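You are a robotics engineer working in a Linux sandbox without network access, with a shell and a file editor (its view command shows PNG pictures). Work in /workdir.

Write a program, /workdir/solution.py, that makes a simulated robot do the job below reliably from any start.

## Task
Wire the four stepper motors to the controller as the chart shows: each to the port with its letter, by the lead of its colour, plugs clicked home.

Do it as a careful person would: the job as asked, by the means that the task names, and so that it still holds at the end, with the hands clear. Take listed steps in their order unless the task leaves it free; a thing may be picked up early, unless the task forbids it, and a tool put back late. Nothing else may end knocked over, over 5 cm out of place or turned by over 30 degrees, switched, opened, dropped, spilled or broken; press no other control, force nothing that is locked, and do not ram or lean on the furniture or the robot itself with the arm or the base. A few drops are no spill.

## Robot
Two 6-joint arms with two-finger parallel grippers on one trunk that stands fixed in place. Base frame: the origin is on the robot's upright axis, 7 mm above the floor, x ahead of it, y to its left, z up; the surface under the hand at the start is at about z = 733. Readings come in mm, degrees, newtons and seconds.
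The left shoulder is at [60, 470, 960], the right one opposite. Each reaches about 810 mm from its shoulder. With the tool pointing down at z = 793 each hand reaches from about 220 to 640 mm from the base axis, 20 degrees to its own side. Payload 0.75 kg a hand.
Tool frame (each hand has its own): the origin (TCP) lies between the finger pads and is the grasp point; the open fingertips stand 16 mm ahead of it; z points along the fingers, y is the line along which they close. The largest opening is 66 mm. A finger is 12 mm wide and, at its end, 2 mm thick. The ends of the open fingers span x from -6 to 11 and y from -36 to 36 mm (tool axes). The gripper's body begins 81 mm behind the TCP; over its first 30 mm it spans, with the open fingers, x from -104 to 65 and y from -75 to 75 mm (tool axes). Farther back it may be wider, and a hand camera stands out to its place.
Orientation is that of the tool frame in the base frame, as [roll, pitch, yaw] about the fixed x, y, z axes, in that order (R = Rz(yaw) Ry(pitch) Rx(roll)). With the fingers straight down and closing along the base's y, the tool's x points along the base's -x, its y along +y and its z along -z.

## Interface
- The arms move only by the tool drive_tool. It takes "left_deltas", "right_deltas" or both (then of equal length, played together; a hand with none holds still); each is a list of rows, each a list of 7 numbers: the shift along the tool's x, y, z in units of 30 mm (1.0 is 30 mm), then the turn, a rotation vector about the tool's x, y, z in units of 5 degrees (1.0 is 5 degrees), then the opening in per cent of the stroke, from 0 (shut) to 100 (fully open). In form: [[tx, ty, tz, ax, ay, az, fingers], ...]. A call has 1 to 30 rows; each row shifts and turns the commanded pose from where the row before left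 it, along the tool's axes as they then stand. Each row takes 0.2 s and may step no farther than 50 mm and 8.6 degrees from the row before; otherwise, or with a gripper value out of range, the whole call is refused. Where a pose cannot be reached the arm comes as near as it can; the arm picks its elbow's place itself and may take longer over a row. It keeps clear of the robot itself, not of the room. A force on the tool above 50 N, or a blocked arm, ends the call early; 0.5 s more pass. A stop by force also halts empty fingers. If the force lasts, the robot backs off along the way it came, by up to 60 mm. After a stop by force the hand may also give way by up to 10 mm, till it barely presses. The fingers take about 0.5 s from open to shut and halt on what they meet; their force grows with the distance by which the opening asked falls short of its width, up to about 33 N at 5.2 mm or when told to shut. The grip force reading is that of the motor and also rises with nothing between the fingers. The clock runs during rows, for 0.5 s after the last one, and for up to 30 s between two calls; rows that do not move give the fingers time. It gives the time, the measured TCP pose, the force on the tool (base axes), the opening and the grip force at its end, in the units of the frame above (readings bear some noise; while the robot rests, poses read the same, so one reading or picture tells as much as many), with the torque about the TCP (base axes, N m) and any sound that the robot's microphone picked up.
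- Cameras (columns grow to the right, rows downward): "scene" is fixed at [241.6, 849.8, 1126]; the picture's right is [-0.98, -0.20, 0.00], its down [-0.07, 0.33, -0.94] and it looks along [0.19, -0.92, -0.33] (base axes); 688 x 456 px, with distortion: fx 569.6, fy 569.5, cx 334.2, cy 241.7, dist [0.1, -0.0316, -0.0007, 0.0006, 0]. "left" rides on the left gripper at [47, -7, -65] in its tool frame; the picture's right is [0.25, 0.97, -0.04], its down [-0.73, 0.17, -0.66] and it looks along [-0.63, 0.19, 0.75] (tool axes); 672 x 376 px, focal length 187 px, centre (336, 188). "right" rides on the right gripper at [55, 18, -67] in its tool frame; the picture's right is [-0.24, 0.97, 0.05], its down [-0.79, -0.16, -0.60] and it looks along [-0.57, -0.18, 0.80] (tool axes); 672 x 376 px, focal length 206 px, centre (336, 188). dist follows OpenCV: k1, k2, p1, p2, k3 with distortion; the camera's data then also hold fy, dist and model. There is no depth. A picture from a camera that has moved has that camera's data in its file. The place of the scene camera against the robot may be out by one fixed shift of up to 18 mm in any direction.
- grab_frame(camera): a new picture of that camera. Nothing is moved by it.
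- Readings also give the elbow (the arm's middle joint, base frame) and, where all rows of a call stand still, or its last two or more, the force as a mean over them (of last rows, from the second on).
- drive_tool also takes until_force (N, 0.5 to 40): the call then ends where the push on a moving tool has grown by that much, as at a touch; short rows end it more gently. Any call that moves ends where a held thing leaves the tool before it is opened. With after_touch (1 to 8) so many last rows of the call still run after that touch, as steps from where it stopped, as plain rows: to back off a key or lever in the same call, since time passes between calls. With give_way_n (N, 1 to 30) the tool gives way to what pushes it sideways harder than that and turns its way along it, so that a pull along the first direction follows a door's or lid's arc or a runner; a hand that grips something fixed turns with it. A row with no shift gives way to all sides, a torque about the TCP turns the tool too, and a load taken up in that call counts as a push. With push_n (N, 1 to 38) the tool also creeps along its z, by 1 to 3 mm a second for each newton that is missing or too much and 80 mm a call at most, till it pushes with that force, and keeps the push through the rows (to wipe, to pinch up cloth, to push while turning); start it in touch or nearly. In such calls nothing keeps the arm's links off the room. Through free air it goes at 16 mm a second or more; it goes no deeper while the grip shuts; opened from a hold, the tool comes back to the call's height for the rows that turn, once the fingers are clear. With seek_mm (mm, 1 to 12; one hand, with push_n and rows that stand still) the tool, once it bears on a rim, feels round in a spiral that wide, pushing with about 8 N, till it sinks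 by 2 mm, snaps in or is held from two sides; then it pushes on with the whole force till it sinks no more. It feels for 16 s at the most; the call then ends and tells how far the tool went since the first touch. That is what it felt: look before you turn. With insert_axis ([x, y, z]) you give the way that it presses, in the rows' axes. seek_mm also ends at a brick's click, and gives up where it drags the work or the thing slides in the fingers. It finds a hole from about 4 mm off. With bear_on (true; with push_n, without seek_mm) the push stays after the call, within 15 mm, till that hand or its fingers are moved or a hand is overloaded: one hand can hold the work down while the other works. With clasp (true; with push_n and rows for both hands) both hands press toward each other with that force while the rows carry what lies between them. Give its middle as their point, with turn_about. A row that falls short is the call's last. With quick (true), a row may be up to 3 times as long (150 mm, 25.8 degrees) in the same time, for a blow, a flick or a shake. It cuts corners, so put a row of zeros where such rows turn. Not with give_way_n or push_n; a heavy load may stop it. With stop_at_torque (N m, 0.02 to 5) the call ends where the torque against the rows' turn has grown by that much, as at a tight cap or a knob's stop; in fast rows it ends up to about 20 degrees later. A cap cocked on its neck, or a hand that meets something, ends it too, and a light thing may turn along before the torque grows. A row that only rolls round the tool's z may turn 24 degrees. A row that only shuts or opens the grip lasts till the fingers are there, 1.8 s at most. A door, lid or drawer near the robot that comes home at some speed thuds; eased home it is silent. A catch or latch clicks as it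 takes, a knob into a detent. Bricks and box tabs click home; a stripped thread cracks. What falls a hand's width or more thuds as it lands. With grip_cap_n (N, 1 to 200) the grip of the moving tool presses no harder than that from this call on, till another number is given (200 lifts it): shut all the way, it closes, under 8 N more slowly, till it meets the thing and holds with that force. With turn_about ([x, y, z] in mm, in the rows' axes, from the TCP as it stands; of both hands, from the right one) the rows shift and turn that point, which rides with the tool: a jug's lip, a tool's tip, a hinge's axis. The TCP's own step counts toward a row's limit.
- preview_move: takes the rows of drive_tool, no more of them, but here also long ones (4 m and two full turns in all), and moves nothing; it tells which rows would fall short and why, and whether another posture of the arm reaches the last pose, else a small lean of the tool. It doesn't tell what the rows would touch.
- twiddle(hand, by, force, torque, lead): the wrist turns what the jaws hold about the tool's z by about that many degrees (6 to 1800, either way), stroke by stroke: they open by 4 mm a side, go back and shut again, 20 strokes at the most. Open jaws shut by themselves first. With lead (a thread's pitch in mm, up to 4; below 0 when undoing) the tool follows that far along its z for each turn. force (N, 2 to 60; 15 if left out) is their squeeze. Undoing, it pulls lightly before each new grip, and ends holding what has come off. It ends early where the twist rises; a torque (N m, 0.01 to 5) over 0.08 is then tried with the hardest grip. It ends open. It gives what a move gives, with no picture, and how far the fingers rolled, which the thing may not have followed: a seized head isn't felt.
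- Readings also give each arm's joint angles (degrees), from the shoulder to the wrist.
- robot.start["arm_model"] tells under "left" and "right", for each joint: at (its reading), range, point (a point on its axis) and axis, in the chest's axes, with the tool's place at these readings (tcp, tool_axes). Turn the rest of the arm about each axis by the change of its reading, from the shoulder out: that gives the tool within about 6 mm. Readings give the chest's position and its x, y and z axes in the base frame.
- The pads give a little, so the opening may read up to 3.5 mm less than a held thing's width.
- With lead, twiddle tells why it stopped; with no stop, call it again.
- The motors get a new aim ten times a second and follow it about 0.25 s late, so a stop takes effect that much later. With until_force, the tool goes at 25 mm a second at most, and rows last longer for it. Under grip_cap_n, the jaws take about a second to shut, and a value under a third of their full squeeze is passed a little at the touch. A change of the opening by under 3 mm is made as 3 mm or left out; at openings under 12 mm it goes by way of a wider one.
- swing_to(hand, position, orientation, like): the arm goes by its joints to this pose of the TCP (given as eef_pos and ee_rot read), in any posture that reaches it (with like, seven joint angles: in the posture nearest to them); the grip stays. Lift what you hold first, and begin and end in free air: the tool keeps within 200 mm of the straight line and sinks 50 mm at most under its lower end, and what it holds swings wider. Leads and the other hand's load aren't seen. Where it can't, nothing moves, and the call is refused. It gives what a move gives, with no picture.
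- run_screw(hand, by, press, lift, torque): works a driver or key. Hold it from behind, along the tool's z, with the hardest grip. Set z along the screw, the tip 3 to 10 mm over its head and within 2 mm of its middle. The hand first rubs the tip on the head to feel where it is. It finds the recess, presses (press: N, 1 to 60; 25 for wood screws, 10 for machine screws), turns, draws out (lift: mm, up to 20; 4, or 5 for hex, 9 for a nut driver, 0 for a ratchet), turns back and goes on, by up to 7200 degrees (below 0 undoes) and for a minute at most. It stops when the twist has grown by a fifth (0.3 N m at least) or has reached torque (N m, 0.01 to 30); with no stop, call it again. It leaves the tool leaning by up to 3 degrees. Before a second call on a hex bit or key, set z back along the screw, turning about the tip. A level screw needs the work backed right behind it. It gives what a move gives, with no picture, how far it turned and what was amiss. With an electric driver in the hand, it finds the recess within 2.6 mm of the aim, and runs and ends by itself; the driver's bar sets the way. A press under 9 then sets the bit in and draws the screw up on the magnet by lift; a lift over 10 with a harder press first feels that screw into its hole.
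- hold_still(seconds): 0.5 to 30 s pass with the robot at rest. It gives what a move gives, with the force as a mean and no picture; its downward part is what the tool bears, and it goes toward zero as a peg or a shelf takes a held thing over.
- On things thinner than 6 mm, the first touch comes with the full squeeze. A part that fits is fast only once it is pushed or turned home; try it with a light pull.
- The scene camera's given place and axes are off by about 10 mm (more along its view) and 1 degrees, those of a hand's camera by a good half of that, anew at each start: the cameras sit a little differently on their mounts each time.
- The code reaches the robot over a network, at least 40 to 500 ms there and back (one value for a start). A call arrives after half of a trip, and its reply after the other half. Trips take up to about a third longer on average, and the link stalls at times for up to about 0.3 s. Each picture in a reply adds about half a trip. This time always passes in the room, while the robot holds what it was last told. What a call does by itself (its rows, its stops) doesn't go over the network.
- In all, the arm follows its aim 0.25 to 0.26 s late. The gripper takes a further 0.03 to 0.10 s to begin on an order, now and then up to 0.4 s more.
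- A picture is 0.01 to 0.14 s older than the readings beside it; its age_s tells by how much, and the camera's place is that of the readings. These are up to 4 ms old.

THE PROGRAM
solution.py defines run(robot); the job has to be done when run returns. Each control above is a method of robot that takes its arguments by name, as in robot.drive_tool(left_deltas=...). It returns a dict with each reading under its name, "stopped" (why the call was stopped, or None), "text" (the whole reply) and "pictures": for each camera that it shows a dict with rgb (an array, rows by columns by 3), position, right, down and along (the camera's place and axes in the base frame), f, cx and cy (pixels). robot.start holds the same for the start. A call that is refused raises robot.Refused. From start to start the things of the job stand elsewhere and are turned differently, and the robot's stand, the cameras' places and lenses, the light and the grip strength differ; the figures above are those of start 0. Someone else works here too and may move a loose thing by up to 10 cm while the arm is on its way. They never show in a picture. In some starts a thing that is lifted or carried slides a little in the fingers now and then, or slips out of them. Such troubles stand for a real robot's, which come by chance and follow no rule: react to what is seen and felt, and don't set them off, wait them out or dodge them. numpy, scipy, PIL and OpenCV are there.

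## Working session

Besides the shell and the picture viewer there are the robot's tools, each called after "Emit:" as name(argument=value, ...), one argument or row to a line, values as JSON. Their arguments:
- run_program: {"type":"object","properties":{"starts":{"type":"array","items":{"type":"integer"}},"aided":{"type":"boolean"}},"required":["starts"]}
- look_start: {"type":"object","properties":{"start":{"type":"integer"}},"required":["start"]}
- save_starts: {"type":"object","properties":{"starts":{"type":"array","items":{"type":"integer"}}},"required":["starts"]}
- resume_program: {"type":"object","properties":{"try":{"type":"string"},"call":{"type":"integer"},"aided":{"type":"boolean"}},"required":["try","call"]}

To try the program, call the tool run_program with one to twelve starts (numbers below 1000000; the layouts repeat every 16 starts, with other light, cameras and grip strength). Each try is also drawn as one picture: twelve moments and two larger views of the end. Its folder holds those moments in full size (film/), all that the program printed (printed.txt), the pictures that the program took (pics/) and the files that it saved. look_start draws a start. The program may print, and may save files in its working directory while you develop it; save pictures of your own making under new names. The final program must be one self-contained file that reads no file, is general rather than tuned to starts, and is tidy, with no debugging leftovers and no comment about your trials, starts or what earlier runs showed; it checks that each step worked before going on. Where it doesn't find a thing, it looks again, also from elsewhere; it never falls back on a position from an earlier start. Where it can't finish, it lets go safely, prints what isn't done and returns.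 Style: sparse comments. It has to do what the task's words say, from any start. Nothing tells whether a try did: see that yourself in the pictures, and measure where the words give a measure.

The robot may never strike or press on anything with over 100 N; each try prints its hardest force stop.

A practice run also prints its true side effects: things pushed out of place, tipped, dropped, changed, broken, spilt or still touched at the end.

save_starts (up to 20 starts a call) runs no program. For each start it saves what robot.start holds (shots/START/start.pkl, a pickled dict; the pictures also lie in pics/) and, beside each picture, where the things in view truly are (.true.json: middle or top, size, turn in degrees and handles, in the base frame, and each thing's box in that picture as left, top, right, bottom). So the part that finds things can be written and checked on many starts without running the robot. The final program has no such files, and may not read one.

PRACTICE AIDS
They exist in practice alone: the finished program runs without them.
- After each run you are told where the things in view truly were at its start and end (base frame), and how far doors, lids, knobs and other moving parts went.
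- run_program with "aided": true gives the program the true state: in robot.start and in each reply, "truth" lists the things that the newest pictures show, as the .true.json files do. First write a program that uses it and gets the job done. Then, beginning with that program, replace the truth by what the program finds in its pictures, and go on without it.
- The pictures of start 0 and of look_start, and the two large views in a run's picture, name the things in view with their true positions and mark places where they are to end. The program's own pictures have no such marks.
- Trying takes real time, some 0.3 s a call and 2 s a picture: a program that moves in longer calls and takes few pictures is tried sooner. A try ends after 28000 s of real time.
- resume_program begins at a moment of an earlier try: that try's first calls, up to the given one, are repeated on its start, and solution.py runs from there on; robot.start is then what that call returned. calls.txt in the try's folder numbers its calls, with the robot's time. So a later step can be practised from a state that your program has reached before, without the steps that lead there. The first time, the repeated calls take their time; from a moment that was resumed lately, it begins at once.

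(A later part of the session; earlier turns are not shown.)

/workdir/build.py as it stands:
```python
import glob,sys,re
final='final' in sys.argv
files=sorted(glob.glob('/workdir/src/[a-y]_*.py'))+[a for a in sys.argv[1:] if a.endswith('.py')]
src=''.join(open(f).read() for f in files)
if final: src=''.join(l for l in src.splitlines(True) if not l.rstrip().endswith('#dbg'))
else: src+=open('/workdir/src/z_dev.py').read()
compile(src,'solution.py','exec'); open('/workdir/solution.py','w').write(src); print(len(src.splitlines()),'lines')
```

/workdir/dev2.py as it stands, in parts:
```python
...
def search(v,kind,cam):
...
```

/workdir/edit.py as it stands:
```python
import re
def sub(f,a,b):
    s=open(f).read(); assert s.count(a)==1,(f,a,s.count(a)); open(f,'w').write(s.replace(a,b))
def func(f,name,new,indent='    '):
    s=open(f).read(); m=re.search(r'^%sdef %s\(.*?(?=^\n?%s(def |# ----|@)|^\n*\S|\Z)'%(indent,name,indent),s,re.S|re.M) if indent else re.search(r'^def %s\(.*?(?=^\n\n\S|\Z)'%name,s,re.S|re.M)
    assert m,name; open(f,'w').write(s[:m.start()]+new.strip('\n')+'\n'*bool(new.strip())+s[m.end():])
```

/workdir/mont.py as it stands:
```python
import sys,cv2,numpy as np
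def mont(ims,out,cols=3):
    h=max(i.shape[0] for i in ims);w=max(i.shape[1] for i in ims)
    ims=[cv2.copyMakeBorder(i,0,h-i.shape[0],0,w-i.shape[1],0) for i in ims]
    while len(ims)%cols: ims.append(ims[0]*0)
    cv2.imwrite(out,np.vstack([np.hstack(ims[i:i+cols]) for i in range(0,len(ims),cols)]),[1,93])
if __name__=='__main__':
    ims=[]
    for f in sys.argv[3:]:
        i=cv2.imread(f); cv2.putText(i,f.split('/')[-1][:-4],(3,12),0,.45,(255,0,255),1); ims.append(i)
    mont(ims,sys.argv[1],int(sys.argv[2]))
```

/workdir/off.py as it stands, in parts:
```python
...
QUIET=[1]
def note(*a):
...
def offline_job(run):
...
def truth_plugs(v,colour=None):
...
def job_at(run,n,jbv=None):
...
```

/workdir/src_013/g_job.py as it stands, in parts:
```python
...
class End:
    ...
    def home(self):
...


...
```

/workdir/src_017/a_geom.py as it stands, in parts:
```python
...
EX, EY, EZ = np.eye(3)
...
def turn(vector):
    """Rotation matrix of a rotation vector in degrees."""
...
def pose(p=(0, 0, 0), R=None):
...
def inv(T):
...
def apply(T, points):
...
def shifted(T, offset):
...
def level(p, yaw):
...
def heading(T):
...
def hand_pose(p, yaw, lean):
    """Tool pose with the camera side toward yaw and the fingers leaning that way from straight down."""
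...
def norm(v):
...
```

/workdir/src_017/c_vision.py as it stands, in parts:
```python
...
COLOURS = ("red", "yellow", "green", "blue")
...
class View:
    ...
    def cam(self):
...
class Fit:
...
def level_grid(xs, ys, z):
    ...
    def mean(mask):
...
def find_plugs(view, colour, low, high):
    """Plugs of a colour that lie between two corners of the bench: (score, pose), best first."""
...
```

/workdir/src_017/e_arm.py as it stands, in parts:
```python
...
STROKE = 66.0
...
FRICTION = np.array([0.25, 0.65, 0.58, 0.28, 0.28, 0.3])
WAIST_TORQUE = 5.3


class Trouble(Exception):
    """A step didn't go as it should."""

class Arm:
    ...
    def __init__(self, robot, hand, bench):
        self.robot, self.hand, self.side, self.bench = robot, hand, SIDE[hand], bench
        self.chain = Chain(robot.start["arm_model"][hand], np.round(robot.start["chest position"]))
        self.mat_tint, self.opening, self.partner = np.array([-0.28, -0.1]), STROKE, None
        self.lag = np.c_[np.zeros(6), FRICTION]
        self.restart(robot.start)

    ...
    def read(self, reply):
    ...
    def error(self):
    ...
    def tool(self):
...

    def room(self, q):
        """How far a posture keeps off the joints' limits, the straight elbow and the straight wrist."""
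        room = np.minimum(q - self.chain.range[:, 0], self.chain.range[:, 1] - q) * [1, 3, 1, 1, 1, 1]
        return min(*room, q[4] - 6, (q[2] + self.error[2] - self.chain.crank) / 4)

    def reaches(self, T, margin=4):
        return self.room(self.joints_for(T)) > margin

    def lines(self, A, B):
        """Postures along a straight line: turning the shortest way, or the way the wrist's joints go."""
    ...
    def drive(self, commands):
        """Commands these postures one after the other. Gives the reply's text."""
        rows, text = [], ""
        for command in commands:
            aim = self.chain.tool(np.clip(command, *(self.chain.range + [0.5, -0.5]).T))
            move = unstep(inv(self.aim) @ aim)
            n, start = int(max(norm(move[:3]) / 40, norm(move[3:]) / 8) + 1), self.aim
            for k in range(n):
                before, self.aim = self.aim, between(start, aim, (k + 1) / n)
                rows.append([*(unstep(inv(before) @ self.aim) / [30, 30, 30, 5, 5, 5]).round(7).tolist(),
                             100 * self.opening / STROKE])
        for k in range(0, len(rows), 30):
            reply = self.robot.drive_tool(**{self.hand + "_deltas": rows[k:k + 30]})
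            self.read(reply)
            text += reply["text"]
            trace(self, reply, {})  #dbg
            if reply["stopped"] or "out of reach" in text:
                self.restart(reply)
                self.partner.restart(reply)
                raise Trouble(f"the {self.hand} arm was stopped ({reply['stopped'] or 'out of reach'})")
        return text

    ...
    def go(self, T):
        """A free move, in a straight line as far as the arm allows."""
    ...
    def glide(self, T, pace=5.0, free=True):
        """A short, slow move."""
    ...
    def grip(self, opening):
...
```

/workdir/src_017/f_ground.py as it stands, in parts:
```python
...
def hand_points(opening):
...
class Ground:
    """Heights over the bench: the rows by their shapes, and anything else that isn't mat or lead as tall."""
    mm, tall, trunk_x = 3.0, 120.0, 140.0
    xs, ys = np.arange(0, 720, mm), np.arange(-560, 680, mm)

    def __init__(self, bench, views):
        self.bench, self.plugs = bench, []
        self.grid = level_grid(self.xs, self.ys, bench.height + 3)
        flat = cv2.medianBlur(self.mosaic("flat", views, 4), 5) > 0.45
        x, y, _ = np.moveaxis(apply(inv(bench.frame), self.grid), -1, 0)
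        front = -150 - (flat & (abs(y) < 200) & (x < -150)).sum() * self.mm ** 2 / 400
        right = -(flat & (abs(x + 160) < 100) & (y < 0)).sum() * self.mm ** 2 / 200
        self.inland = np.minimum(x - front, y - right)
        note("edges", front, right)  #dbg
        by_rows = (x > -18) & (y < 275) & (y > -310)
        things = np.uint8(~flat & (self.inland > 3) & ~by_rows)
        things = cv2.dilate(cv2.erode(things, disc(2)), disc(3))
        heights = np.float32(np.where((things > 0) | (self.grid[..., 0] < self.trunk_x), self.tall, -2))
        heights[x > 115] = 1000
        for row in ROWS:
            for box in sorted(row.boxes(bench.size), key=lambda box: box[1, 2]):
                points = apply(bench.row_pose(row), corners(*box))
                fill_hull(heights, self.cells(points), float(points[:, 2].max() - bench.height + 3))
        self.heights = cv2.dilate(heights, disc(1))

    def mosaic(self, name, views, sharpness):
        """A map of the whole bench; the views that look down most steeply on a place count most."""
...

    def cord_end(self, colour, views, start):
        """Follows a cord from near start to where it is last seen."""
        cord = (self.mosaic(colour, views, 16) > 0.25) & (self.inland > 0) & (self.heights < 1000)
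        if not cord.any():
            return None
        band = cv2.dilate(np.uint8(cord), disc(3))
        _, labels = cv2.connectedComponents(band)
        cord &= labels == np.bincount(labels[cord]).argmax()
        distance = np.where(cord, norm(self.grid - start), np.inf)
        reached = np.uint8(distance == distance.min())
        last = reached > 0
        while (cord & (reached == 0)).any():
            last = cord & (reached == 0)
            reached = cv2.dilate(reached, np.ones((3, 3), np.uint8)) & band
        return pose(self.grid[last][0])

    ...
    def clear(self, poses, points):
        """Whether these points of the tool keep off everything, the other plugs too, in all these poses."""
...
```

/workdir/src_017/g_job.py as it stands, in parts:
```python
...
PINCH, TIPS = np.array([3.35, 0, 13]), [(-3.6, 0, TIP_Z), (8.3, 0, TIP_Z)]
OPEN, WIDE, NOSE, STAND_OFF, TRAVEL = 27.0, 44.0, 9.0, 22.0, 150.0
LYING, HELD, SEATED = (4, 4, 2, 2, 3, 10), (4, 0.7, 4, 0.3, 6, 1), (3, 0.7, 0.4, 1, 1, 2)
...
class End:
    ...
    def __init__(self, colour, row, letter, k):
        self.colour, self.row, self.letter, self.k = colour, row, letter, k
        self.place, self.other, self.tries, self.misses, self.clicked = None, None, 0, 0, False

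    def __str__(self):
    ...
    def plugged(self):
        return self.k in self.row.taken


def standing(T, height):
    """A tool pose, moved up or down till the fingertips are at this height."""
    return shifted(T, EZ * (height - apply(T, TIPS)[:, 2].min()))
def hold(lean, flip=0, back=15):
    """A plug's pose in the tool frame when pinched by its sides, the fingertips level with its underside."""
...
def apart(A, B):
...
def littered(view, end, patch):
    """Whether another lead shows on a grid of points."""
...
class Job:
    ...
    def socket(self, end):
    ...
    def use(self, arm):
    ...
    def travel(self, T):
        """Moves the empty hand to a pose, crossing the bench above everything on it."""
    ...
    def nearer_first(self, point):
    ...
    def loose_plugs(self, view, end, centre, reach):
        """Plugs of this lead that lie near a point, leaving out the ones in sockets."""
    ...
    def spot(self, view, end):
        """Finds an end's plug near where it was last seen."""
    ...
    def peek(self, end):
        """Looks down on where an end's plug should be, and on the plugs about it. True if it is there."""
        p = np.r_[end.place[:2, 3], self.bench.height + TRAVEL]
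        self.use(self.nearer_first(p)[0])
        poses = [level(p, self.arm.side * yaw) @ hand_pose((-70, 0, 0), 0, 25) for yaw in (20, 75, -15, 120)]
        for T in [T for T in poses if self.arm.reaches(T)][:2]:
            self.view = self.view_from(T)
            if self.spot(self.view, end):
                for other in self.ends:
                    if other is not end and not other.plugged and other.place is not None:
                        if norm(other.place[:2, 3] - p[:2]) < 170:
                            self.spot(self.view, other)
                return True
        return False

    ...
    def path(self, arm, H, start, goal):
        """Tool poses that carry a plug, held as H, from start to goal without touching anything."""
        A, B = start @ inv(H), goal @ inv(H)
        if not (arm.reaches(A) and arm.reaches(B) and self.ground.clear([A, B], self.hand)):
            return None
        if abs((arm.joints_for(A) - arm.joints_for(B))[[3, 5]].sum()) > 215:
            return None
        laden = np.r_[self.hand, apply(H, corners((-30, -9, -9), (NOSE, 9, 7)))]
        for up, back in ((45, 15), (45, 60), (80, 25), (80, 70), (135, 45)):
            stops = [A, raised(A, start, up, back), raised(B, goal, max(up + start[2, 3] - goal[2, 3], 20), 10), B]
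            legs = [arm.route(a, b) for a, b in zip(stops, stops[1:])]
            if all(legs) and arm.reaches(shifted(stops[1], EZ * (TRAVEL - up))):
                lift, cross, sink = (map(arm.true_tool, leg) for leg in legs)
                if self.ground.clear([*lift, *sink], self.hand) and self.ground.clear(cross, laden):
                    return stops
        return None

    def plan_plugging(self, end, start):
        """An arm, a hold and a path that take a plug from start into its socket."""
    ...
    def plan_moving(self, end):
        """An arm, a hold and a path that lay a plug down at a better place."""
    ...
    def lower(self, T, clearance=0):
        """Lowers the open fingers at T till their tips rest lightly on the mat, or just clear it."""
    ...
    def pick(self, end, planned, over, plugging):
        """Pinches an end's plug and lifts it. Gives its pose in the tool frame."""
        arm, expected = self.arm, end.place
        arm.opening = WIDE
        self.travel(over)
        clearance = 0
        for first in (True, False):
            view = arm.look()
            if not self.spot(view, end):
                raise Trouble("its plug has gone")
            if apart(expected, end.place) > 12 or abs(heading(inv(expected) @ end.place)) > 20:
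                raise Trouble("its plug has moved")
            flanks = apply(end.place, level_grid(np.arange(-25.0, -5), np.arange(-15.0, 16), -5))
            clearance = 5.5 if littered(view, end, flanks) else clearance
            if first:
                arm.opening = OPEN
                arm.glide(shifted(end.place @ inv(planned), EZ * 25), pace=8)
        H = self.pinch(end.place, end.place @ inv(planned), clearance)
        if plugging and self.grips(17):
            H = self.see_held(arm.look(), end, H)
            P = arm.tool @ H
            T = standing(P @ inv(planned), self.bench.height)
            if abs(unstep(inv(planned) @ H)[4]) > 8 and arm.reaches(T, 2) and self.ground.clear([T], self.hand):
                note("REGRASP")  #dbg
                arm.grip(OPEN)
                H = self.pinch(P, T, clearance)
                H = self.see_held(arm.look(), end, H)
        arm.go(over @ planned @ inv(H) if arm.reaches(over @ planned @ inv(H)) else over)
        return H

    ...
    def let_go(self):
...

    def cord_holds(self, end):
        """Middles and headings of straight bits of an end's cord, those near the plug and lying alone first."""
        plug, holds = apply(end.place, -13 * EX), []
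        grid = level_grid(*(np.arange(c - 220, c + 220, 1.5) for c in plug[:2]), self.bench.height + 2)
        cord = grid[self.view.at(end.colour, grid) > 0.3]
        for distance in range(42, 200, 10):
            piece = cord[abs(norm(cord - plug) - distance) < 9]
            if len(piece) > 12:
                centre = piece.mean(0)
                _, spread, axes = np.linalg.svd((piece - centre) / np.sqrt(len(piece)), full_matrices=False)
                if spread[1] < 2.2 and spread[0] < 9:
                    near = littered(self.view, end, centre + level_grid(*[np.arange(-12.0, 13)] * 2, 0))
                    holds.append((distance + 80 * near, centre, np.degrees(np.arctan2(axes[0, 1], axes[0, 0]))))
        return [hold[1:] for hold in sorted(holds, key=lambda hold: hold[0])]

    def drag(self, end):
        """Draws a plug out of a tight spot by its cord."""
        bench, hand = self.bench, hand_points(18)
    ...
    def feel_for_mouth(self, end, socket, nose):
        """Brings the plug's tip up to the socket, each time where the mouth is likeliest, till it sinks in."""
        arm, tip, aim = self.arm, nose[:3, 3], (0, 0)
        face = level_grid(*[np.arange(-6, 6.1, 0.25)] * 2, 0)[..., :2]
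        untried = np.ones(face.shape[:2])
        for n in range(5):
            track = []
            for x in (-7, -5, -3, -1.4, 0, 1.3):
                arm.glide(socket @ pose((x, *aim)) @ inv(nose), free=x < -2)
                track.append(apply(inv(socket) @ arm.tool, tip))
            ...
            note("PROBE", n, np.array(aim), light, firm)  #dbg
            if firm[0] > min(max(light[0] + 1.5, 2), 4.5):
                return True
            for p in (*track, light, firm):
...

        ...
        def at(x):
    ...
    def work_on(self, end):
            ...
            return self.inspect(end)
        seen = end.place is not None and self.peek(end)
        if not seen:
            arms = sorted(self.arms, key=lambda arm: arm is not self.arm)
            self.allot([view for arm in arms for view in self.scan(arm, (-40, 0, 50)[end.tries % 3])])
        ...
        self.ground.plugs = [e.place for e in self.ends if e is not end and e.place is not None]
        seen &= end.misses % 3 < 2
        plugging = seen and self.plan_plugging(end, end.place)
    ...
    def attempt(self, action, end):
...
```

```bash
cd /workdir && sed -i 's/^    e=End(c,ROWS\[rn==.motors.\],l,(.XYZE.,.ZXEY.)\[rn==.motors.\].index(l)); /&e.other=End(c,ROWS[rn!="motors"],l,("XYZE","ZXEY")[rn!="motors"].index(l)); /' off.py && python3 t15.py runs/018_start5 64 344; python3 t15.py runs/018_start6 121 345;  python3 t15.py runs/017_start1 64 81 135
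```

```text
64 red lead to X of the motors [ 556.81 -303.9   749.16] -102.17
  left plug [(0, 0), (0, 0), (0, 0), (0, 0), (0, 0)] move [(0, 0), (0, 1), (0, 0), (0, 0), (0, 0), (0, 1), (0, 0), (0, 0), (0, 1), (0, 0)]
  right plug [(0, 0), (0, 0), (0, 0), (0, 0), (0, 0)] move [(1, 0), (1, 1), (1, 0), (1, 0), (0, 0), (1, 1), (1, 0), (1, 0), (1, 1), (1, 0)]
  rest [([439.0, -198.0], -89), ([472.0, -107.0], -29), ([368.0, -155.0], -119), ([472.0, -107.0], 1), ([437.0, -108.0], -29), ([402.0, -109.0], -59), ([437.0, -108.0], 1), ([439.0, -198.0], -59), ([404.0, -199.0], -89), ([404.0, -199.0], -119), ([401.0, -64.0], -29), ([438.0, -153.0], -59)]
344 red lead to X of the motors [ 544.26 -232.23  749.16] -83.12
  left plug [(0, 0), (0, 0), (0, 0), (0, 0), (0, 0)] move [(0, 0), (0, 0), (0, 0), (0, 0), (0, 0), (0, 0), (0, 0), (0, 0), (0, 0), (0, 0)]
  right plug [(0, 0), (0, 0), (0, 0), (1, 0), (0, 0)] move [(1, 0), (1, 0), (1, 0), (1, 0), (0, 0), (1, 0), (1, 0), (1, 0), (1, 0), (1, 0)]
  rest [([404.0, -199.0], -59), ([437.0, -108.0], -29), ([404.0, -199.0], -29), ([369.0, -200.0], -89), ([368.0, -155.0], -89), ([475.0, -242.0], -89), ([369.0, -200.0], -59), ([474.0, -197.0], -59), ([368.0, -155.0], -59), ([404.0, -199.0], 1), ([369.0, -200.0], -119), ([475.0, -242.0], -59)]
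121 blue lead to E of the controller [545.25 192.61 739.97] 91.11000000000001
  left plug [(0, 0), (0, 0), (0, 0), (0, 0), (0, 0)] move [(0, 0), (1, 0), (1, 0), (1, 0), (0, 0), (1, 0), (1, 0), (1, 0), (1, 0), (0, 0)]
  right plug [(0, 0), (0, 0), (0, 0), (0, 0), (0, 0)] move [(0, 0), (0, 0), (0, 0), (0, 0), (0, 0), (0, 0), (0, 0), (0, 0), (0, 0), (0, 0)]
  rest [([362.0, 142.0], 85), ([362.0, 142.0], 55), ([358.0, 97.0], 55), ([327.0, 145.0], 85), ([323.0, 100.0], 85), ([362.0, 142.0], 25), ([327.0, 145.0], 115), ([358.0, 97.0], 25), ([323.0, 100.0], 115), ([362.0, 142.0], -5), ([354.0, 52.0], 25), ([463.0, 88.0], 25)]
345 red lead to X of the controller [530.01 149.43 739.97] 68.84
  left plug [(0, 0), (0, 0), (0, 0), (0, 0), (0, 0)] move [(0, 0), (1, 0), (1, 0), (1, 0), (0, 0), (1, 0), (1, 0), (1, 0), (1, 0), (0, 0)]
  right plug [(0, 0), (0, 0), (0, 0), (0, 0), (0, 0)] move [(0, 0), (0, 0), (0, 0), (0, 0), (0, 0), (0, 0), (0, 0), (0, 0), (0, 0), (0, 0)]
  rest [([470.0, 178.0], 55), ([466.0, 133.0], 25), ([470.0, 178.0], 25), ([432.0, 136.0], 55), ([435.0, 181.0], 55), ([435.0, 181.0], 85), ([466.0, 133.0], -5), ([432.0, 136.0], 25), ([435.0, 181.0], 25), ([463.0, 88.0], -5), ([397.0, 139.0], 55), ([401.0, 184.0], 55)]
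64 red lead to X of the motors [ 527.11 -311.79  755.65] -70.49
  left plug [(0, 0), (0, 0), (0, 0), (0, 0), (0, 0)] move [(0, 0), (0, 0), (0, 0), (0, 0), (0, 0), (0, 0), (0, 0), (0, 0), (0, 0), (0, 0)]
  right plug [(1, 0), (1, 0), (1, 0), (1, 0), (1, 0)] move [(1, 0), (1, 0), (1, 0), (1, 0), (1, 0), (1, 0), (1, 0), (1, 0), (1, 0), (1, 0)]
  rest [([455.0, -218.0], -62), ([455.0, -218.0], -92), ([456.0, -173.0], -62), ([455.0, -218.0], -32), ([456.0, -173.0], -32), ([455.0, -218.0], -2), ([421.0, -172.0], -62), ([456.0, -173.0], -2), ([457.0, -128.0], -32), ([422.0, -127.0], -62), ([457.0, -128.0], -2), ([422.0, -127.0], -32)]
81 red lead to X of the motors [ 426.78 -290.44  755.65] -103.97
  left plug [(0, 1), (0, 1), (0, 1), (0, 1), (0, 1)] move [(0, 1), (0, 0), (0, 1), (0, 0), (0, 0), (0, 0), (0, 1), (0, 0), (0, 0), (0, 1)]
  right plug [(1, 1), (1, 1), (1, 1), (1, 1), (1, 1)] move [(1, 1), (1, 0), (1, 1), (1, 0), (1, 0), (1, 0), (1, 1), (1, 0), (1, 0), (1, 1)]
  rest [([455.0, -218.0], -92), ([455.0, -218.0], -62), ([455.0, -218.0], -32), ([456.0, -173.0], -62), ([421.0, -172.0], -62), ([455.0, -218.0], -2), ([456.0, -173.0], -32), ([422.0, -127.0], -62), ([456.0, -173.0], -2), ([457.0, -128.0], -32), ([387.0, -126.0], -62), ([422.0, -127.0], -32)]
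135 red lead to X of the controller [518.15 264.42 755.65] 103.53
  left plug [(0, 0), (0, 0), (0, 0), (1, 0), (0, 0)] move [(1, 0), (1, 0), (1, 0), (1, 0), (0, 0), (1, 0), (1, 0), (1, 0), (1, 0), (1, 0)]
  right plug [(0, 0), (0, 0), (0, 0), (0, 0), (0, 0)] move [(0, 0), (0, 0), (0, 0), (0, 0), (0, 0), (0, 0), (0, 0), (0, 0), (0, 0), (0, 0)]
  rest [([465.0, 142.0], 28), ([465.0, 142.0], -2), ([464.0, 97.0], 28), ([464.0, 97.0], -2), ([463.0, 52.0], -2), ([430.0, 143.0], 58), ([324.0, 101.0], 58), ([430.0, 143.0], 28), ([461.0, 7.0], -2), ([430.0, 143.0], -2), ([426.0, 8.0], -2), ([429.0, 98.0], 28)]
```

```bash
cd /workdir && grep -h "cord width" runs/01[678]*/notes.txt | awk '{printf "%s ", $NF}'; echo; grep -h " width " runs/01[78]*/notes.txt | grep -v cord | awk '{printf "%s/%s ", $4,$NF}'; echo; grep -h "PROBE" runs/01[78]*/notes.txt | grep -B1 -A1 "PROBE [1-9]" | cut -c1-110; python3 t19.py runs/017_start12 runs/018_start8 runs/018_start9 | cut -c1-200 | head -70
```

```text
2.6 2.6 2.2 1.3 2.5 2.5 2.8 2.2 1.9 2.2 2.2 5.9 2.7 2.3 2.3 2.8 2.6 1.9 2.2 1.9 1.9 2.7 2.7 
16.84/0 16.84/0 16.84/0 16.84/0 16.84/0 16.84/0 16.84/0 16.84/0 16.84/0 16.93/0 16.93/0 16.93/0 16.93/0 16.93/0 17.03/0 16.93/0 16.93/0 16.85/0 16.85/0 16.85/0 16.85/0 17.06/0 16.85/0 16.85/0 16.85/0 16.85/0 16.89/0 16.89/0 16.89/0 16.89/0 16.89/0 16.89/0 16.89/0 16.89/0 17.12/0 17.12/0 17.12/0 17.12/0 17.12/0 17.12/0 17.12/0 17.12/0 17.12/0 17.12/0 17.12/0 16.76/0 16.76/0 16.76/0 16.76/0 16.86/0 16.76/0 16.76/0 16.76/5.5 16.86/0 16.86/0 16.86/0 16.86/0 16.86/0 16.86/0 16.86/0 17.28/0 12.51/5.5 16.86/0 16.86/0 16.86/0 16.94/0 16.94/0 16.94/0 16.94/0 16.94/0 16.94/0 16.94/0 16.94/0 16.94/0 16.86/0 16.86/0 16.86/5.5 16.86/0 16.86/0 16.86/0 16.86/0 16.86/0 16.86/0 17.04/5.5 17.04/0 17.04/0 17.04/0 17.04/0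 17.04/0 17.04/5.5 17.04/0 17.04/0 17.04/0 
 217.2 #146 PROBE 0 [0 0] [-1.    0.49 -1.99] [-0.19  0.38 -2.89]
 230.8 #158 PROBE 1 [0.   2.25] [ 0.41 -0.51  1.41] [3.53 0.29 1.36]
 279.8 #196 PROBE 0 [0 0] [-0.84  2.13 -1.12] [-0.8   2.58 -1.5 ]
 293.7 #208 PROBE 1 [0. 2.] [0.32 0.77 0.98] [ 7.84 -0.21  1.17]
 337.5 #245 PROBE 0 [0 0] [ 0.22 -1.11  1.18] [3.91 0.19 1.22]
 385.9 #284 PROBE 0 [0 0] [-0.91 -1.05 -0.92] [-0.75  0.68 -2.36]
 400.4 #296 PROBE 1 [0. 2.] [ 0.28 -0.87  1.92] [3.43 0.28 2.19]
 451.1 #335 PROBE 0 [0 0] [ 2.6  -0.59 -0.95] [ 5.51 -1.41 -0.57]
 499.7 #373 PROBE 0 [0 0] [-0.8   0.94 -1.46] [ 0.06  0.89 -2.61]
 513.8 #385 PROBE 1 [0. 2.] [0.77 0.51 1.49] [ 7.82 -0.82  1.27]
 556.2 #422 PROBE 0 [0 0] [2.32 0.01 0.32] [ 9.15 -0.17  0.4 ]
--
 196.7 #98 PROBE 0 [0 0] [-1.12 -0.6  -1.46] [-0.69  2.66 -2.61]
 213.8 #110 PROBE 1 [0.  2.5] [0.86 0.35 1.65] [4.84 1.03 1.99]
 269.0 #147 PROBE 0 [0 0] [ 2.24 -0.6   0.02] [ 6.92  0.17 -0.34]
--
 261.4 #147 PROBE 0 [0 0] [ 1.48  0.53 -0.47] [ 2.98  0.66 -0.4 ]
 277.5 #159 PROBE 1 [ 0.  -2.5] [-1.02  1.67 -5.52] [-1.    1.3  -8.15]
 293.7 #171 PROBE 2 [0.   2.25] [0.61 0.58 1.36] [4.82 0.24 1.16]
 346.3 #208 PROBE 0 [0 0] [-0.15 -0.7  -1.09] [ 4.73  0.52 -0.55]
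--
 173.8 #103 PROBE 0 [0 0] [-0.65 -1.69 -2.39] [-0.5  -2.24 -3.92]
 188.1 #115 PROBE 1 [0.   1.75] [ 0.62 -0.28  1.04] [4.57 0.27 1.18]
 284.9 #177 PROBE 0 [0 0] [3.68 0.6  0.44] [6.65 0.53 0.03]
 332.0 #214 PROBE 0 [0 0] [-0.98 -1.15 -1.46] [-0.64  0.34 -2.89]
 346.4 #226 PROBE 1 [0.   2.25] [0.74 0.4  1.71] [5.01 0.55 1.88]
 399.4 #264 PROBE 0 [0 0] [1.29 0.66 0.3 ] [ 6.39 -0.61  1.09]
('runs/017_start12', 'left') 4 [1.01 0.19] [1.97 1.27]
('runs/017_start12', 'right') 3 [ 0.64 -1.35] [0.84 1.06]
('runs/018_start8', 'left') 4 [-0.38 -0.12] [0.91 0.63]
('runs/018_start8', 'right') 3 [1.02 1.43] [0.77 1.37]
('runs/018_start9', 'left') 3 [2.08 1.57] [0.7  0.39]
('runs/018_start9', 'right') 3 [0.26 1.  ] [0.28 0.37]
red 6 [ 0.93 -0.09] [1.04 1.17]
yellow 6 [1.14 0.85] [1.14 1.31]
green 2 [-2.   -0.76] [0.4  1.19]
blue 6 [1.02 0.87] [0.89 1.21]
(20, array([0.73, 0.41]), array([1.34, 1.36]))
{'bw': 8.7} (20, array([ 0.56, -1.16]), array([1.43, 1.43]))
{'bw': 8.5} (20, array([ 0.92, -0.76]), array([1.55, 1.29]))
{'bl': 25.4} (20, array([ 0.44, -1.2 ]), array([1.04, 1.43]))
{'bh': 6.5} (20, array([-0.27, -0.27]), array([1.25, 1.28]))
{'nw': 6.3} (20, array([-0.27, -2.23]), array([1.06, 1.13]))
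{'nh': 4} (20, array([-0.79, -0.76]), array([1.23, 1.32]))
{'bw': 8.7, 'bl': 25.6, 'bh': 6.7, 'b0': -0.3} (20, array([0.39, 2.58]), array([0.97, 1.2 ]))
```

```bash
cd /workdir && cat > t23.py << 'EOF'
import re,glob,sys,numpy as np
np.set_printoptions(precision=2,suppress=True,linewidth=200)
A=[]
for pat in sys.argv[1:]:
  for d in sorted(glob.glob(f'runs/{pat}*')):
    L=[l for l in open(d+'/notes.txt') if 'PROBE' in l or 'INSERT' in l]
    for l,nx in zip(L,L[1:]):
        if 'PROBE' in l:
            v=[np.array(x.split(),float) for x in re.findall(r'\[(.*?)\]',l)]
            A.append(np.r_[int(l.split()[3]),v[1],v[2],'INSERT True' in nx])
A=np.array(A); ok=A[:,-1]>0
print(len(A),ok.sum())
for name,m in (('first ok',ok&(A[:,0]==0)),('all ok',ok),('miss',~ok)):
    print(name,m.sum()); print(np.percentile(A[m][:,1:7],[0,5,25,50,75,95,100],axis=0))
B=A[ok]; print(B[np.argsort(B[:,4])[:8]]); B=A[~ok]; print(B[np.argsort(-B[:,4])[:8]])
EOF
python3 t23.py 017 018
```

```text
88 79
first ok 71
[[-0.15 -1.38 -1.6   3.84 -1.56 -1.81]
 [ 0.49 -0.81 -1.17  4.36 -1.25 -1.28]
 [ 1.38 -0.4  -0.58  5.41 -0.28 -0.56]
 [ 1.9   0.04 -0.21  7.43  0.17 -0.29]
 [ 2.49  0.49  0.11  8.52  0.48  0.33]
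 [ 3.54  0.93  0.54  9.13  0.8   0.84]
 [ 5.04  1.35  1.18  9.46  1.06  1.73]]
all ok 79
[[-0.15 -1.38 -1.6   3.43 -1.56 -1.81]
 [ 0.32 -0.82 -1.13  4.17 -1.19 -1.22]
 [ 1.06 -0.4  -0.54  5.21 -0.22 -0.56]
 [ 1.76  0.04 -0.12  6.92  0.18 -0.16]
 [ 2.46  0.51  0.33  8.5   0.48  0.48]
 [ 3.44  0.91  1.42  9.11  0.86  1.4 ]
 [ 5.04  1.35  1.92  9.46  1.06  2.19]]
miss 9
[[-1.12 -1.69 -5.52 -1.   -2.24 -8.15]
 [-1.08 -1.47 -4.27 -0.92 -1.21 -6.46]
 [-1.   -1.05 -1.99 -0.75  0.38 -2.89]
 [-0.91  0.49 -1.46 -0.64  0.68 -2.61]
 [-0.8   0.94 -1.12 -0.19  1.3  -2.36]
 [ 0.63  1.95 -0.65  1.81  2.63 -0.84]
 [ 1.48  2.13 -0.47  2.98  2.66 -0.4 ]]
[[ 1.    0.28 -0.87  1.92  3.43  0.28  2.19  1.  ]
 [ 1.    0.41 -0.51  1.41  3.53  0.29  1.36  1.  ]
 [ 0.    2.34  0.48 -1.12  3.84  0.55 -1.06  1.  ]
 [ 0.    0.22 -1.11  1.18  3.91  0.19  1.22  1.  ]
 [ 0.    1.64 -0.06 -0.12  4.2  -0.32  0.02  1.  ]
 [ 0.    1.46  0.5   0.    4.27  0.31 -0.16  1.  ]
 [ 0.    1.97  0.69  0.85  4.44  1.06  0.32  1.  ]
 [ 0.    1.34 -0.59 -0.55  4.48  0.1  -0.31  1.  ]]
[[ 0.    1.48  0.53 -0.47  2.98  0.66 -0.4   0.  ]
 [ 0.   -0.8   0.94 -1.46  0.06  0.89 -2.61  0.  ]
 [ 0.   -1.    0.49 -1.99 -0.19  0.38 -2.89  0.  ]
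 [ 0.   -0.65 -1.69 -2.39 -0.5  -2.24 -3.92  0.  ]
 [ 0.   -0.98 -1.15 -1.46 -0.64  0.34 -2.89  0.  ]
 [ 0.   -1.12 -0.6  -1.46 -0.69  2.66 -2.61  0.  ]
 [ 0.   -0.91 -1.05 -0.92 -0.75  0.68 -2.36  0.  ]
 [ 0.   -0.84  2.13 -1.12 -0.8   2.58 -1.5   0.  ]]
```

```bash
cd /workdir && cat > p.py << 'EOF'
from edit import *
A='src/e_arm.py';G='src/f_ground.py';J='src/g_job.py'
sub(A,'''WAIST_TORQUE = 5.3
''','''WAIST_TORQUE = 5.3
HULL = np.array([(x, side * y, z) for side in (1, -1) for x, y, z in (
    (-100, 15, -112), (-32, 53, -74), (32, 53, -74), (-42, 71, -137), (42, 71, -137), (5, 36, 0))])
DECK_EDGE, DECK_TOP, COLUMN_RADIUS = 174.0, 870.0, 115.0
''')
func(A,'room','''
    def room(self, q):
        """How far a posture keeps off the joints' limits, the straight elbow and wrist, and the robot's body."""
        room = np.minimum(q - self.chain.range[:, 0], self.chain.range[:, 1] - q) * [1, 3, 1, 1, 1, 1]
        p = apply(self.chain.tool(q), HULL)
        deck = np.maximum(p[:, 0] - DECK_EDGE, p[:, 2] - DECK_TOP)
        column = norm((p - self.chain.shoulder)[:, :2]) - COLUMN_RADIUS + 0.6 * np.maximum(p[:, 2] - DECK_TOP - 20, 0)
        return min(*room, q[4] - 6, (q[2] + self.error[2] - self.chain.crank) / 4, deck.min(), column.min())
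''')
sub(A,'''        self.mat_tint, self.opening, self.partner = np.array([-0.28, -0.1]), STROKE, None
''','''        self.mat_tint, self.opening, self.partner, self.popped = np.array([-0.28, -0.1]), STROKE, None, False
''')
sub(A,'''            text += reply["text"]
''','''            text += reply["text"]
            self.popped |= "pop" in text
''')
sub(G,'mm, tall, trunk_x = 3.0, 120.0, 140.0','mm, tall = 3.0, 120.0')
sub(G,'np.where((things > 0) | (self.grid[..., 0] < self.trunk_x), self.tall, -2)','np.where(things, self.tall, -2)')
sub(J,'''arm, tip, aim = self.arm, nose[:3, 3], (0, 0)''','''arm, tip, aim = self.arm, nose[:3, 3], (0, 0.4)''')
sub(J,'min(max(light[0] + 1.5, 2), 4.5)','min(max(light[0] + 1.2, 1.8), 4.5)')
EOF
python3 p.py; grep -h TEXT runs/01[678]*/notes.txt | cut -d' ' -f3- | sed 's/^#[0-9]* //' | cut -c1-60 | sort | uniq -c | sort -rn | head; grep -o "stops so far.*" -r runs/018_start5/calls.txt | head -2; sed -n 100,102p runs/018_start5/calls.txt | cut -c1-300
```

```text
     97 TEXT ['heard: snap']
     38 TEXT ["left hand out of reach, approached as far as the arm 
      3 TEXT ['heard: pop']
100 200.2 s drive_tool
101 201.5 s drive_tool
102 202.6 s drive_tool
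```

```bash
cd /workdir && cat > t24.py << 'EOF'
from off import *
for run in sys.argv[1:]:
    j,b,V=offline_job(run); notes=open(run+'/notes.txt').read()
    ne=int(re.search(r'#(\d+) edges',notes)[1]); g=Ground(b,[v for v in V if v.n<=ne and v.cam[2,2]<-.3])
    S=[v for v in V if v.n<=ne and v.cam[2,3]>b.height+235 and v.cam[2,2]<-.8]
    out=[]
    for c in COLOURS:
        cord=(g.mosaic(c,S,16)>.25)&(g.inland>0)&(g.heights<1000)
        T=[P for v in S for P in truth_plugs(v,c)]; seen=[]
        F=sorted([(s-norm(P[:2,3]-v.cam[:2,3])/1500,P) for v in S for s,P in find_plugs(v,c,v.cam[:3,3]-300,v.cam[:3,3]+300)],key=lambda p:-p[0])
        o=[]
        for s,P in F:
            if all(apart(P,Q)>35 for Q in seen):
                seen.append(P); n=np.isin(range(3,8),norm(g.grid[cord]-P[:3,3])//20).sum()
                o.append('%s%.2f/%d'%('' if min(apart(P,Q) for Q in T)<35 else 'F(%d,%d)'%tuple(P[:2,3]),s,n))
        out.append(c[0]+': '+' '.join(o))
    print(run[5:],len(S),' | '.join(out))
EOF
python3 t24.py runs/016* runs/017* runs/018*
```

```text
016_start0 8 r: 1.18/5 1.06/5 | y: 1.26/5 1.09/4 | g: 1.06/5 0.89/5 | b: 1.18/5 1.11/5
016_start2 8 r: 1.32/5 1.15/5 F(331,486)0.59/3 F(355,519)0.58/4 | y: 1.23/5 1.21/5 F(254,516)0.71/1 F(230,582)0.68/1 F(377,367)0.63/0 F(280,572)0.61/3 F(406,531)0.61/2 | g: 1.21/5 0.93/5 | b: 1.26/5 0.98/5
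017_start1 9 r: 1.32/5 1.26/5 F(291,427)0.60/1 F(274,472)0.57/3 | y: 1.33/5 1.26/5 F(243,513)0.64/3 F(253,547)0.64/2 | g: 1.18/5 1.14/5 | b: 1.16/5 1.09/5
017_start12 8 r: 1.27/5 1.11/5 F(275,574)0.67/1 F(308,564)0.57/0 | y: 1.19/2 1.11/3 | g: 1.02/5 0.99/5 | b: 1.19/5 1.15/5
017_start3 7 r: 1.13/5 1.12/5 | y: 1.26/5 1.14/5 | g: 1.31/5 0.92/5 | b: 1.19/5 0.98/5
017_start4 8 r: 1.18/5 1.11/5 | y: 1.12/5 1.09/5 | g: 1.33/5 0.90/5 | b: 1.27/5 1.07/5
018_start11 7 r: 1.20/5 1.05/5 | y: 1.34/5 1.06/5 | g: 1.29/5 1.19/5 | b: 1.22/5 0.98/5
018_start5 7 r: 1.33/5 1.09/5 F(288,478)0.63/3 | y: 1.28/5 1.22/5 F(361,528)0.98/0 F(200,557)0.81/1 | g: 1.23/5 1.14/5 | b: 1.25/5 1.12/5
018_start6 8 r: 1.26/5 1.13/5 F(313,472)0.62/0 F(302,513)0.57/0 | y: 1.30/5 1.23/5 F(327,536)0.83/5 | g: 1.27/5 1.12/5 | b: 1.15/5 0.73/5
018_start7 9 r: 1.25/5 1.19/5 F(266,460)0.62/5 F(269,514)0.56/3 | y: 1.26/5 1.22/5 F(240,572)0.67/1 F(282,531)0.63/4 | g: 1.21/5 1.16/5 | b: 1.26/5 1.15/5
018_start8 8 r: 1.18/5 1.14/5 | y: 1.29/5 1.18/5 | g: 0.89/5 0.82/5 | b: 1.10/5 1.05/5
018_start9 8 r: 1.25/5 1.24/5 F(319,558)0.73/0 | y: 1.31/5 1.24/5 F(232,561)0.81/0 | g: 1.16/5 0.85/5 | b: 1.18/5 1.15/5
```

```bash
cd /workdir && cat > p.py << 'EOF'
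from edit import *
A='src/e_arm.py';G='src/f_ground.py';J='src/g_job.py'
sub(J,'OPEN, WIDE, NOSE, STAND_OFF, TRAVEL = 27.0, 44.0, 9.0, 22.0, 150.0','NARROW, OPEN, WIDE = 19.0, 27.0, 44.0\nNOSE, STAND_OFF, TRAVEL, LEAD_LENGTH = 9.0, 22.0, 150.0, 530.0')
sub(J,'''        self.place, self.other, self.tries, self.misses, self.clicked = None, None, 0, 0, False
''','''        self.place, self.other, self.clicked = None, None, False
        self.tries, self.misses, self.failures = 0, 0, []
''')
sub(J,'''        return self.k in self.row.taken
''','''        return self.k in self.row.taken

    def failed_at(self, point, radius):
        return sum(norm(point - p) < radius for p in self.failures)
''')
sub(G,'''    def cord_end(self, colour, views, start):
        """Follows a cord from near start to where it is last seen."""
        cord = (self.mosaic(colour, views, 16) > 0.25) & (self.inland > 0) & (self.heights < 1000)
''','''    def cord(self, colour, views):
        return (self.mosaic(colour, views, 16) > 0.25) & (self.inland > 0) & (self.heights < self.tall)

    def cord_end(self, cord, start):
        """Follows a cord from near start to where it is last seen."""
''')
sub(G,'cord &= labels == np.bincount(labels[cord]).argmax()','cord = cord & (labels == np.bincount(labels[cord]).argmax())')
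func(J,'allot','''
    def likely_places(self, views, ends):
        """Where the loose plugs of a lead lie: at plug-like spots that have cord about them, else at the cord's end."""
        end, found = ends[0], []
        cord = self.ground.cord(end.colour, views)
        for score, P in (plug for view in views for plug in self.loose_plugs(view, end, view.cam[:3, 3], 300)):
            rings = np.isin(range(3, 8), norm(self.ground.grid[cord] - P[:3, 3]) // 20).sum()
            found.append((score + 0.06 * rings - 0.5 * sum(e.failed_at(P[:3, 3], 25) for e in ends), P))
        places = [self.socket(end.other)] * end.other.plugged
        for score, P in sorted(found, key=lambda plug: -plug[0]):
            if score > 0.8 and all(35 < apart(P, Q) < LEAD_LENGTH + 40 for Q in places):
                places.append(P)
        if len(places) < 2:
            places.append(self.ground.cord_end(cord, (places or [self.socket(end.other)])[0][:3, 3]))
            note("CORD END")  #dbg
        return (places + [None])[end.other.plugged:2]

    def allot(self, views):
        """Gives each open end one of its lead's plugs, the left one to the socket on the left."""
        def way(pairs):
            return sum(apart(P, self.socket(end)) ** 2 for end, P in pairs if P is not None)

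        for first in self.ends[::2]:
            if ends := [end for end in (first, first.other) if not end.plugged]:
                orders = itertools.permutations(self.likely_places(views, ends))
                for end, P in min((list(zip(ends, order)) for order in orders), key=way):
                    end.place = P
                    note("at", str(end), None if P is None else (P[:3, 3], round(heading(P))))  #dbg
''')
sub(J,'''        poses = [level(p, self.arm.side * yaw) @ hand_pose((-70, 0, 0), 0, 25) for yaw in (20, 75, -15, 120)]
        for T in [T for T in poses if self.arm.reaches(T)][:2]:
''','''        poses = [level(p, self.arm.side * yaw) @ hand_pose((-back, 0, 0), 0, lean)
                 for back, lean in ((70, 25), (0, 5), (130, 45)) for yaw in (20, 75, -15, 120)]
        for T in [T for T in poses if self.arm.reaches(T)][end.misses % 2:][:2]:
''')
sub(J,'''            if not self.spot(view, end):
                raise Trouble("its plug has gone")''','''            if not (self.spot(view, end) or first):
                raise Trouble("its plug has gone")''')
func(J,'cord_holds','''
    def cord_holds(self, end):
        """Middles and headings of straight bits of an end's cord, those near the plug and lying alone first."""
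        plug, holds = apply(end.place, -13 * EX), []
        grid = level_grid(*(np.arange(c - 300, c + 300, 1.5) for c in plug[:2]), self.bench.height + 2)
        cord, span = grid[self.view.at(end.colour, grid) > 0.3], np.arange(-12.0, 13)
        for distance in range(36, 290, 9):
            piece = cord[abs(norm(cord - plug) - distance) < 9]
            if len(piece) > 12:
                centre = piece.mean(0)
                _, spread, axes = np.linalg.svd((piece - centre) / np.sqrt(len(piece)), full_matrices=False)
                if spread[1] < 2.2 and spread[0] < 9:
                    near = sum(littered(self.view, end, centre + level_grid(span, span, z)) for z in (0, 15))
                    risk = distance + 90 * near + 200 * end.failed_at(centre, 15)
                    holds.append((risk, centre, np.degrees(np.arctan2(axes[0, 1], axes[0, 0]))))
        return [hold[1:] for hold in sorted(holds, key=lambda hold: hold[0])]
''')
func(J,'drag','''
    def plan_dragging(self, end):
        """An arm, a tool pose at an end's cord, and a pull that draws the plug on to the open mat."""
        bench, hand, anchor = self.bench, hand_points(NARROW), self.socket(end.other)[:3, 3]

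        def drawback(pull, centre):
            P, ahead = shifted(end.place, 0.85 * pull), end.place[:3, 3] - centre
            p = apply(inv(bench.frame), P[:3, 3])[:2]
            taut = end.other.plugged * max(norm(centre + pull - anchor) + norm(ahead) + 60 - LEAD_LENGTH, 0)
            return (norm(pull) + 70 * pull @ ahead / norm(pull) / norm(ahead) + 10 * taut
                    + 3 * norm(p - np.clip(p, -230, (-100, 230)))
                    + 3 * sum(max(70 - apart(P, Q), 0) for Q in self.ground.plugs)
                    + 150 * (not self.ground.clear([P @ inv(hold(30))], self.hand)))

        pulls = [turn(EZ * yaw)[:, 0] * length for length in (60, 90, 120) for yaw in range(0, 360, 30)]
        for centre, yaw in self.cord_holds(end):
            for skew, arm, flip, lean in itertools.product((0, 30, -30), self.nearer_first(centre), (0, 180), (0, 20, 35)):
                A = standing(hand_pose(centre, yaw + flip + skew, lean) @ pose(-PINCH), bench.height)
                low = shifted(A, EZ * 18)
                if self.ground.clear([A], hand) and arm.reaches(A) and arm.route(shifted(A, EZ * TRAVEL), low):
                    for pull in sorted(pulls, key=lambda pull: drawback(pull, centre))[:4]:
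                        route = arm.route(low, shifted(low, pull))
                        if route and self.ground.clear(map(arm.true_tool, route), hand):
                            note("drag", norm(centre - end.place[:3, 3]), centre, centre + pull, arm.hand, skew, lean)  #dbg
                            return arm, A, pull
        raise Trouble("its plug is out of the hand's reach")

    def drag(self, end):
        """Draws a plug out of a tight spot by its cord."""
        arm, T, pull = self.plan_dragging(end)
        end.failures.append(apply(T, PINCH))
        self.use(arm)
        arm.opening = NARROW
        self.travel(shifted(T, EZ * 30))
        self.lower(T)
        arm.grip(0)
        note("cord width", arm.width)  #dbg
        if not 0.8 < arm.width < 4.5:
            raise Trouble("the fingers didn't get its cord alone")
        arm.go(shifted(T, EZ * 18))
        arm.glide(shifted(T, EZ * 18 + pull), pace=10)
        arm.glide(shifted(T, EZ * 6 + pull))
        end.place = shifted(end.place, 0.85 * pull)
        self.let_go()
''')
sub(J,'''        seen = end.place is not None and self.peek(end)
        if not seen:
''','''        if end.place is not None and end.misses % 5 == 4:
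            end.failures.append(end.place[:3, 3])
            end.place = None
        seen = end.place is not None and self.peek(end)
        if not seen:
''')
sub(J,'seen &= end.misses % 3 < 2','seen &= end.misses % 5 < 2')
func(J,'wire','''
    def inspect_all(self):
        """Gives True if all the plugs that were put in are still home."""
        for arm in self.arms:
            arm.popped = False
        plugged = sorted((end for end in self.ends if end.plugged), key=lambda end: self.socket(end)[1, 3])
        for end in plugged:
            self.attempt(self.inspect, end)
        return all(end.clicked for end in plugged)

    def wire(self):
        for _ in range(4):
            while open_ends := [end for end in self.ends if not (end.plugged and end.clicked) and end.tries < 24]:
                end = max(open_ends, key=self.urgency)
                end.tries += 1 + 3 * end.plugged
                self.attempt(self.work_on, end)
                if any(arm.popped for arm in self.arms):
                    self.inspect_all()
            if self.inspect_all():
                return
''')
sub(J,'for up, back in ((45, 15), (45, 60), (80, 25), (80, 70), (135, 45)):','for up, back in ((45, 15), (45, 60), (80, 25), (80, 70), (80, -10), (135, 45)):')
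EOF
python3 p.py; python3 build.py; cat > t25.py << 'EOF'
from off import *
QUIET[0]=0
for run,ns in (('018_start5',[64,344]),('018_start6',[121,142,345]),('017_start1',[64,135]),('018_start8',[329,404])):
    jbv=offline_job('runs/'+run)
    for n in ns:
        QUIET[0]=1; j,b,V,e=job_at('runs/'+run,n,jbv); QUIET[0]=0; t=time.time(); print(run,n,end=' ')
        p=j.plan_plugging(e,e.place); m=j.plan_moving(e); print(bool(p),bool(m),round(time.time()-t,1),end=' ')
        try: j.plan_dragging(e)
        except Trouble as x: print(x)
bad=[]
for x in range(230,600,30):
    row=''
    for y in range(520,-460,-30):
        p=np.r_[x,y,b.height+TRAVEL]; arm=j.nearer_first(p)[0]
        n=sum(arm.reaches(level(p,arm.side*yaw)@hand_pose((-back,0,0),0,lean)) for back, lean in ((70, 25), (0, 5), (130, 45)) for yaw in (20, 75, -15, 120)); row+='%x'%n
    print(x,row)
EOF
python3 t25.py
```

```text
1727 lines
018_start5 64 False True 1.1 drag 264.3988401656467 [543.13 -39.9  744.16] [439.21  20.1  744.16] left 30 35
018_start5 344 False False 0.0 drag 75.99725955459057 [ 523.97 -159.16  744.16] [420.05 -99.16 744.16] right 0 20
018_start6 121 False False 0.0 drag 193.3418122472476 [522.53   0.67 734.97] [402.53   0.67 734.97] right 0 35
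018_start6 142 False False 0.0 drag 48.7104367089441 [492.34  66.06 734.97] [414.4   21.06 734.97] left 0 0
018_start6 345 False False 0.0 drag 45.141542352110115 [517.89 106.24 734.97] [413.97  46.24 734.97] left -30 35
017_start1 64 False False 0.0 drag 48.92852038810103 [ 512.64 -265.32  750.65] [ 434.7  -220.32  750.65] right 0 35
017_start1 135 False False 0.0 drag 57.597915855541096 [527.59 207.82 750.65] [467.59 103.9  750.65] left -30 35
018_start8 329 False False 0.0 drag 48.42356838764593 [ 263.46 -105.37  731.21] [315.42 -75.37 731.21] right 0 35
018_start8 404 False False 0.0 drag 48.75401902000178 [265.19 376.61 731.21] [325.19 272.69 731.21] left 0 35
230 78877aabbcbbbaaa8889aaabbbcbaa877
260 78878aaabcbbbaa988899aabbbbbaaa77
290 788889abbbbbaaa988889aabbbabaa988
320 998899bbabbbaa98888899aabbaaba989
350 aaa99abaabbba9988888899abbbaaa989
380 aaaba99aabbb99988888899abbbaa99aa
410 babba89abbb9998886888899abbb998ab
440 bccb98aabb999888756888999bbba989b
470 ccbba88aba9998876446888999aaa9aab
500 bbbba88999998876434468889999a8abb
530 bbbba8778998875443344678898987abb
560 bbaa987678886444323444568888779aa
590 aaaaa86666664443322344446676669aa
```

```bash
cd /workdir && python3 - << 'EOF'
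from edit import *
sub('src/g_job.py','''        end.place = shifted(end.place, 0.85 * pull)
        self.let_go()
''','''        end.place = shifted(end.place, 0.85 * pull)
        end.failures.pop()
        self.let_go()
''')
EOF
python3 build.py
```

```text
1728 lines
```

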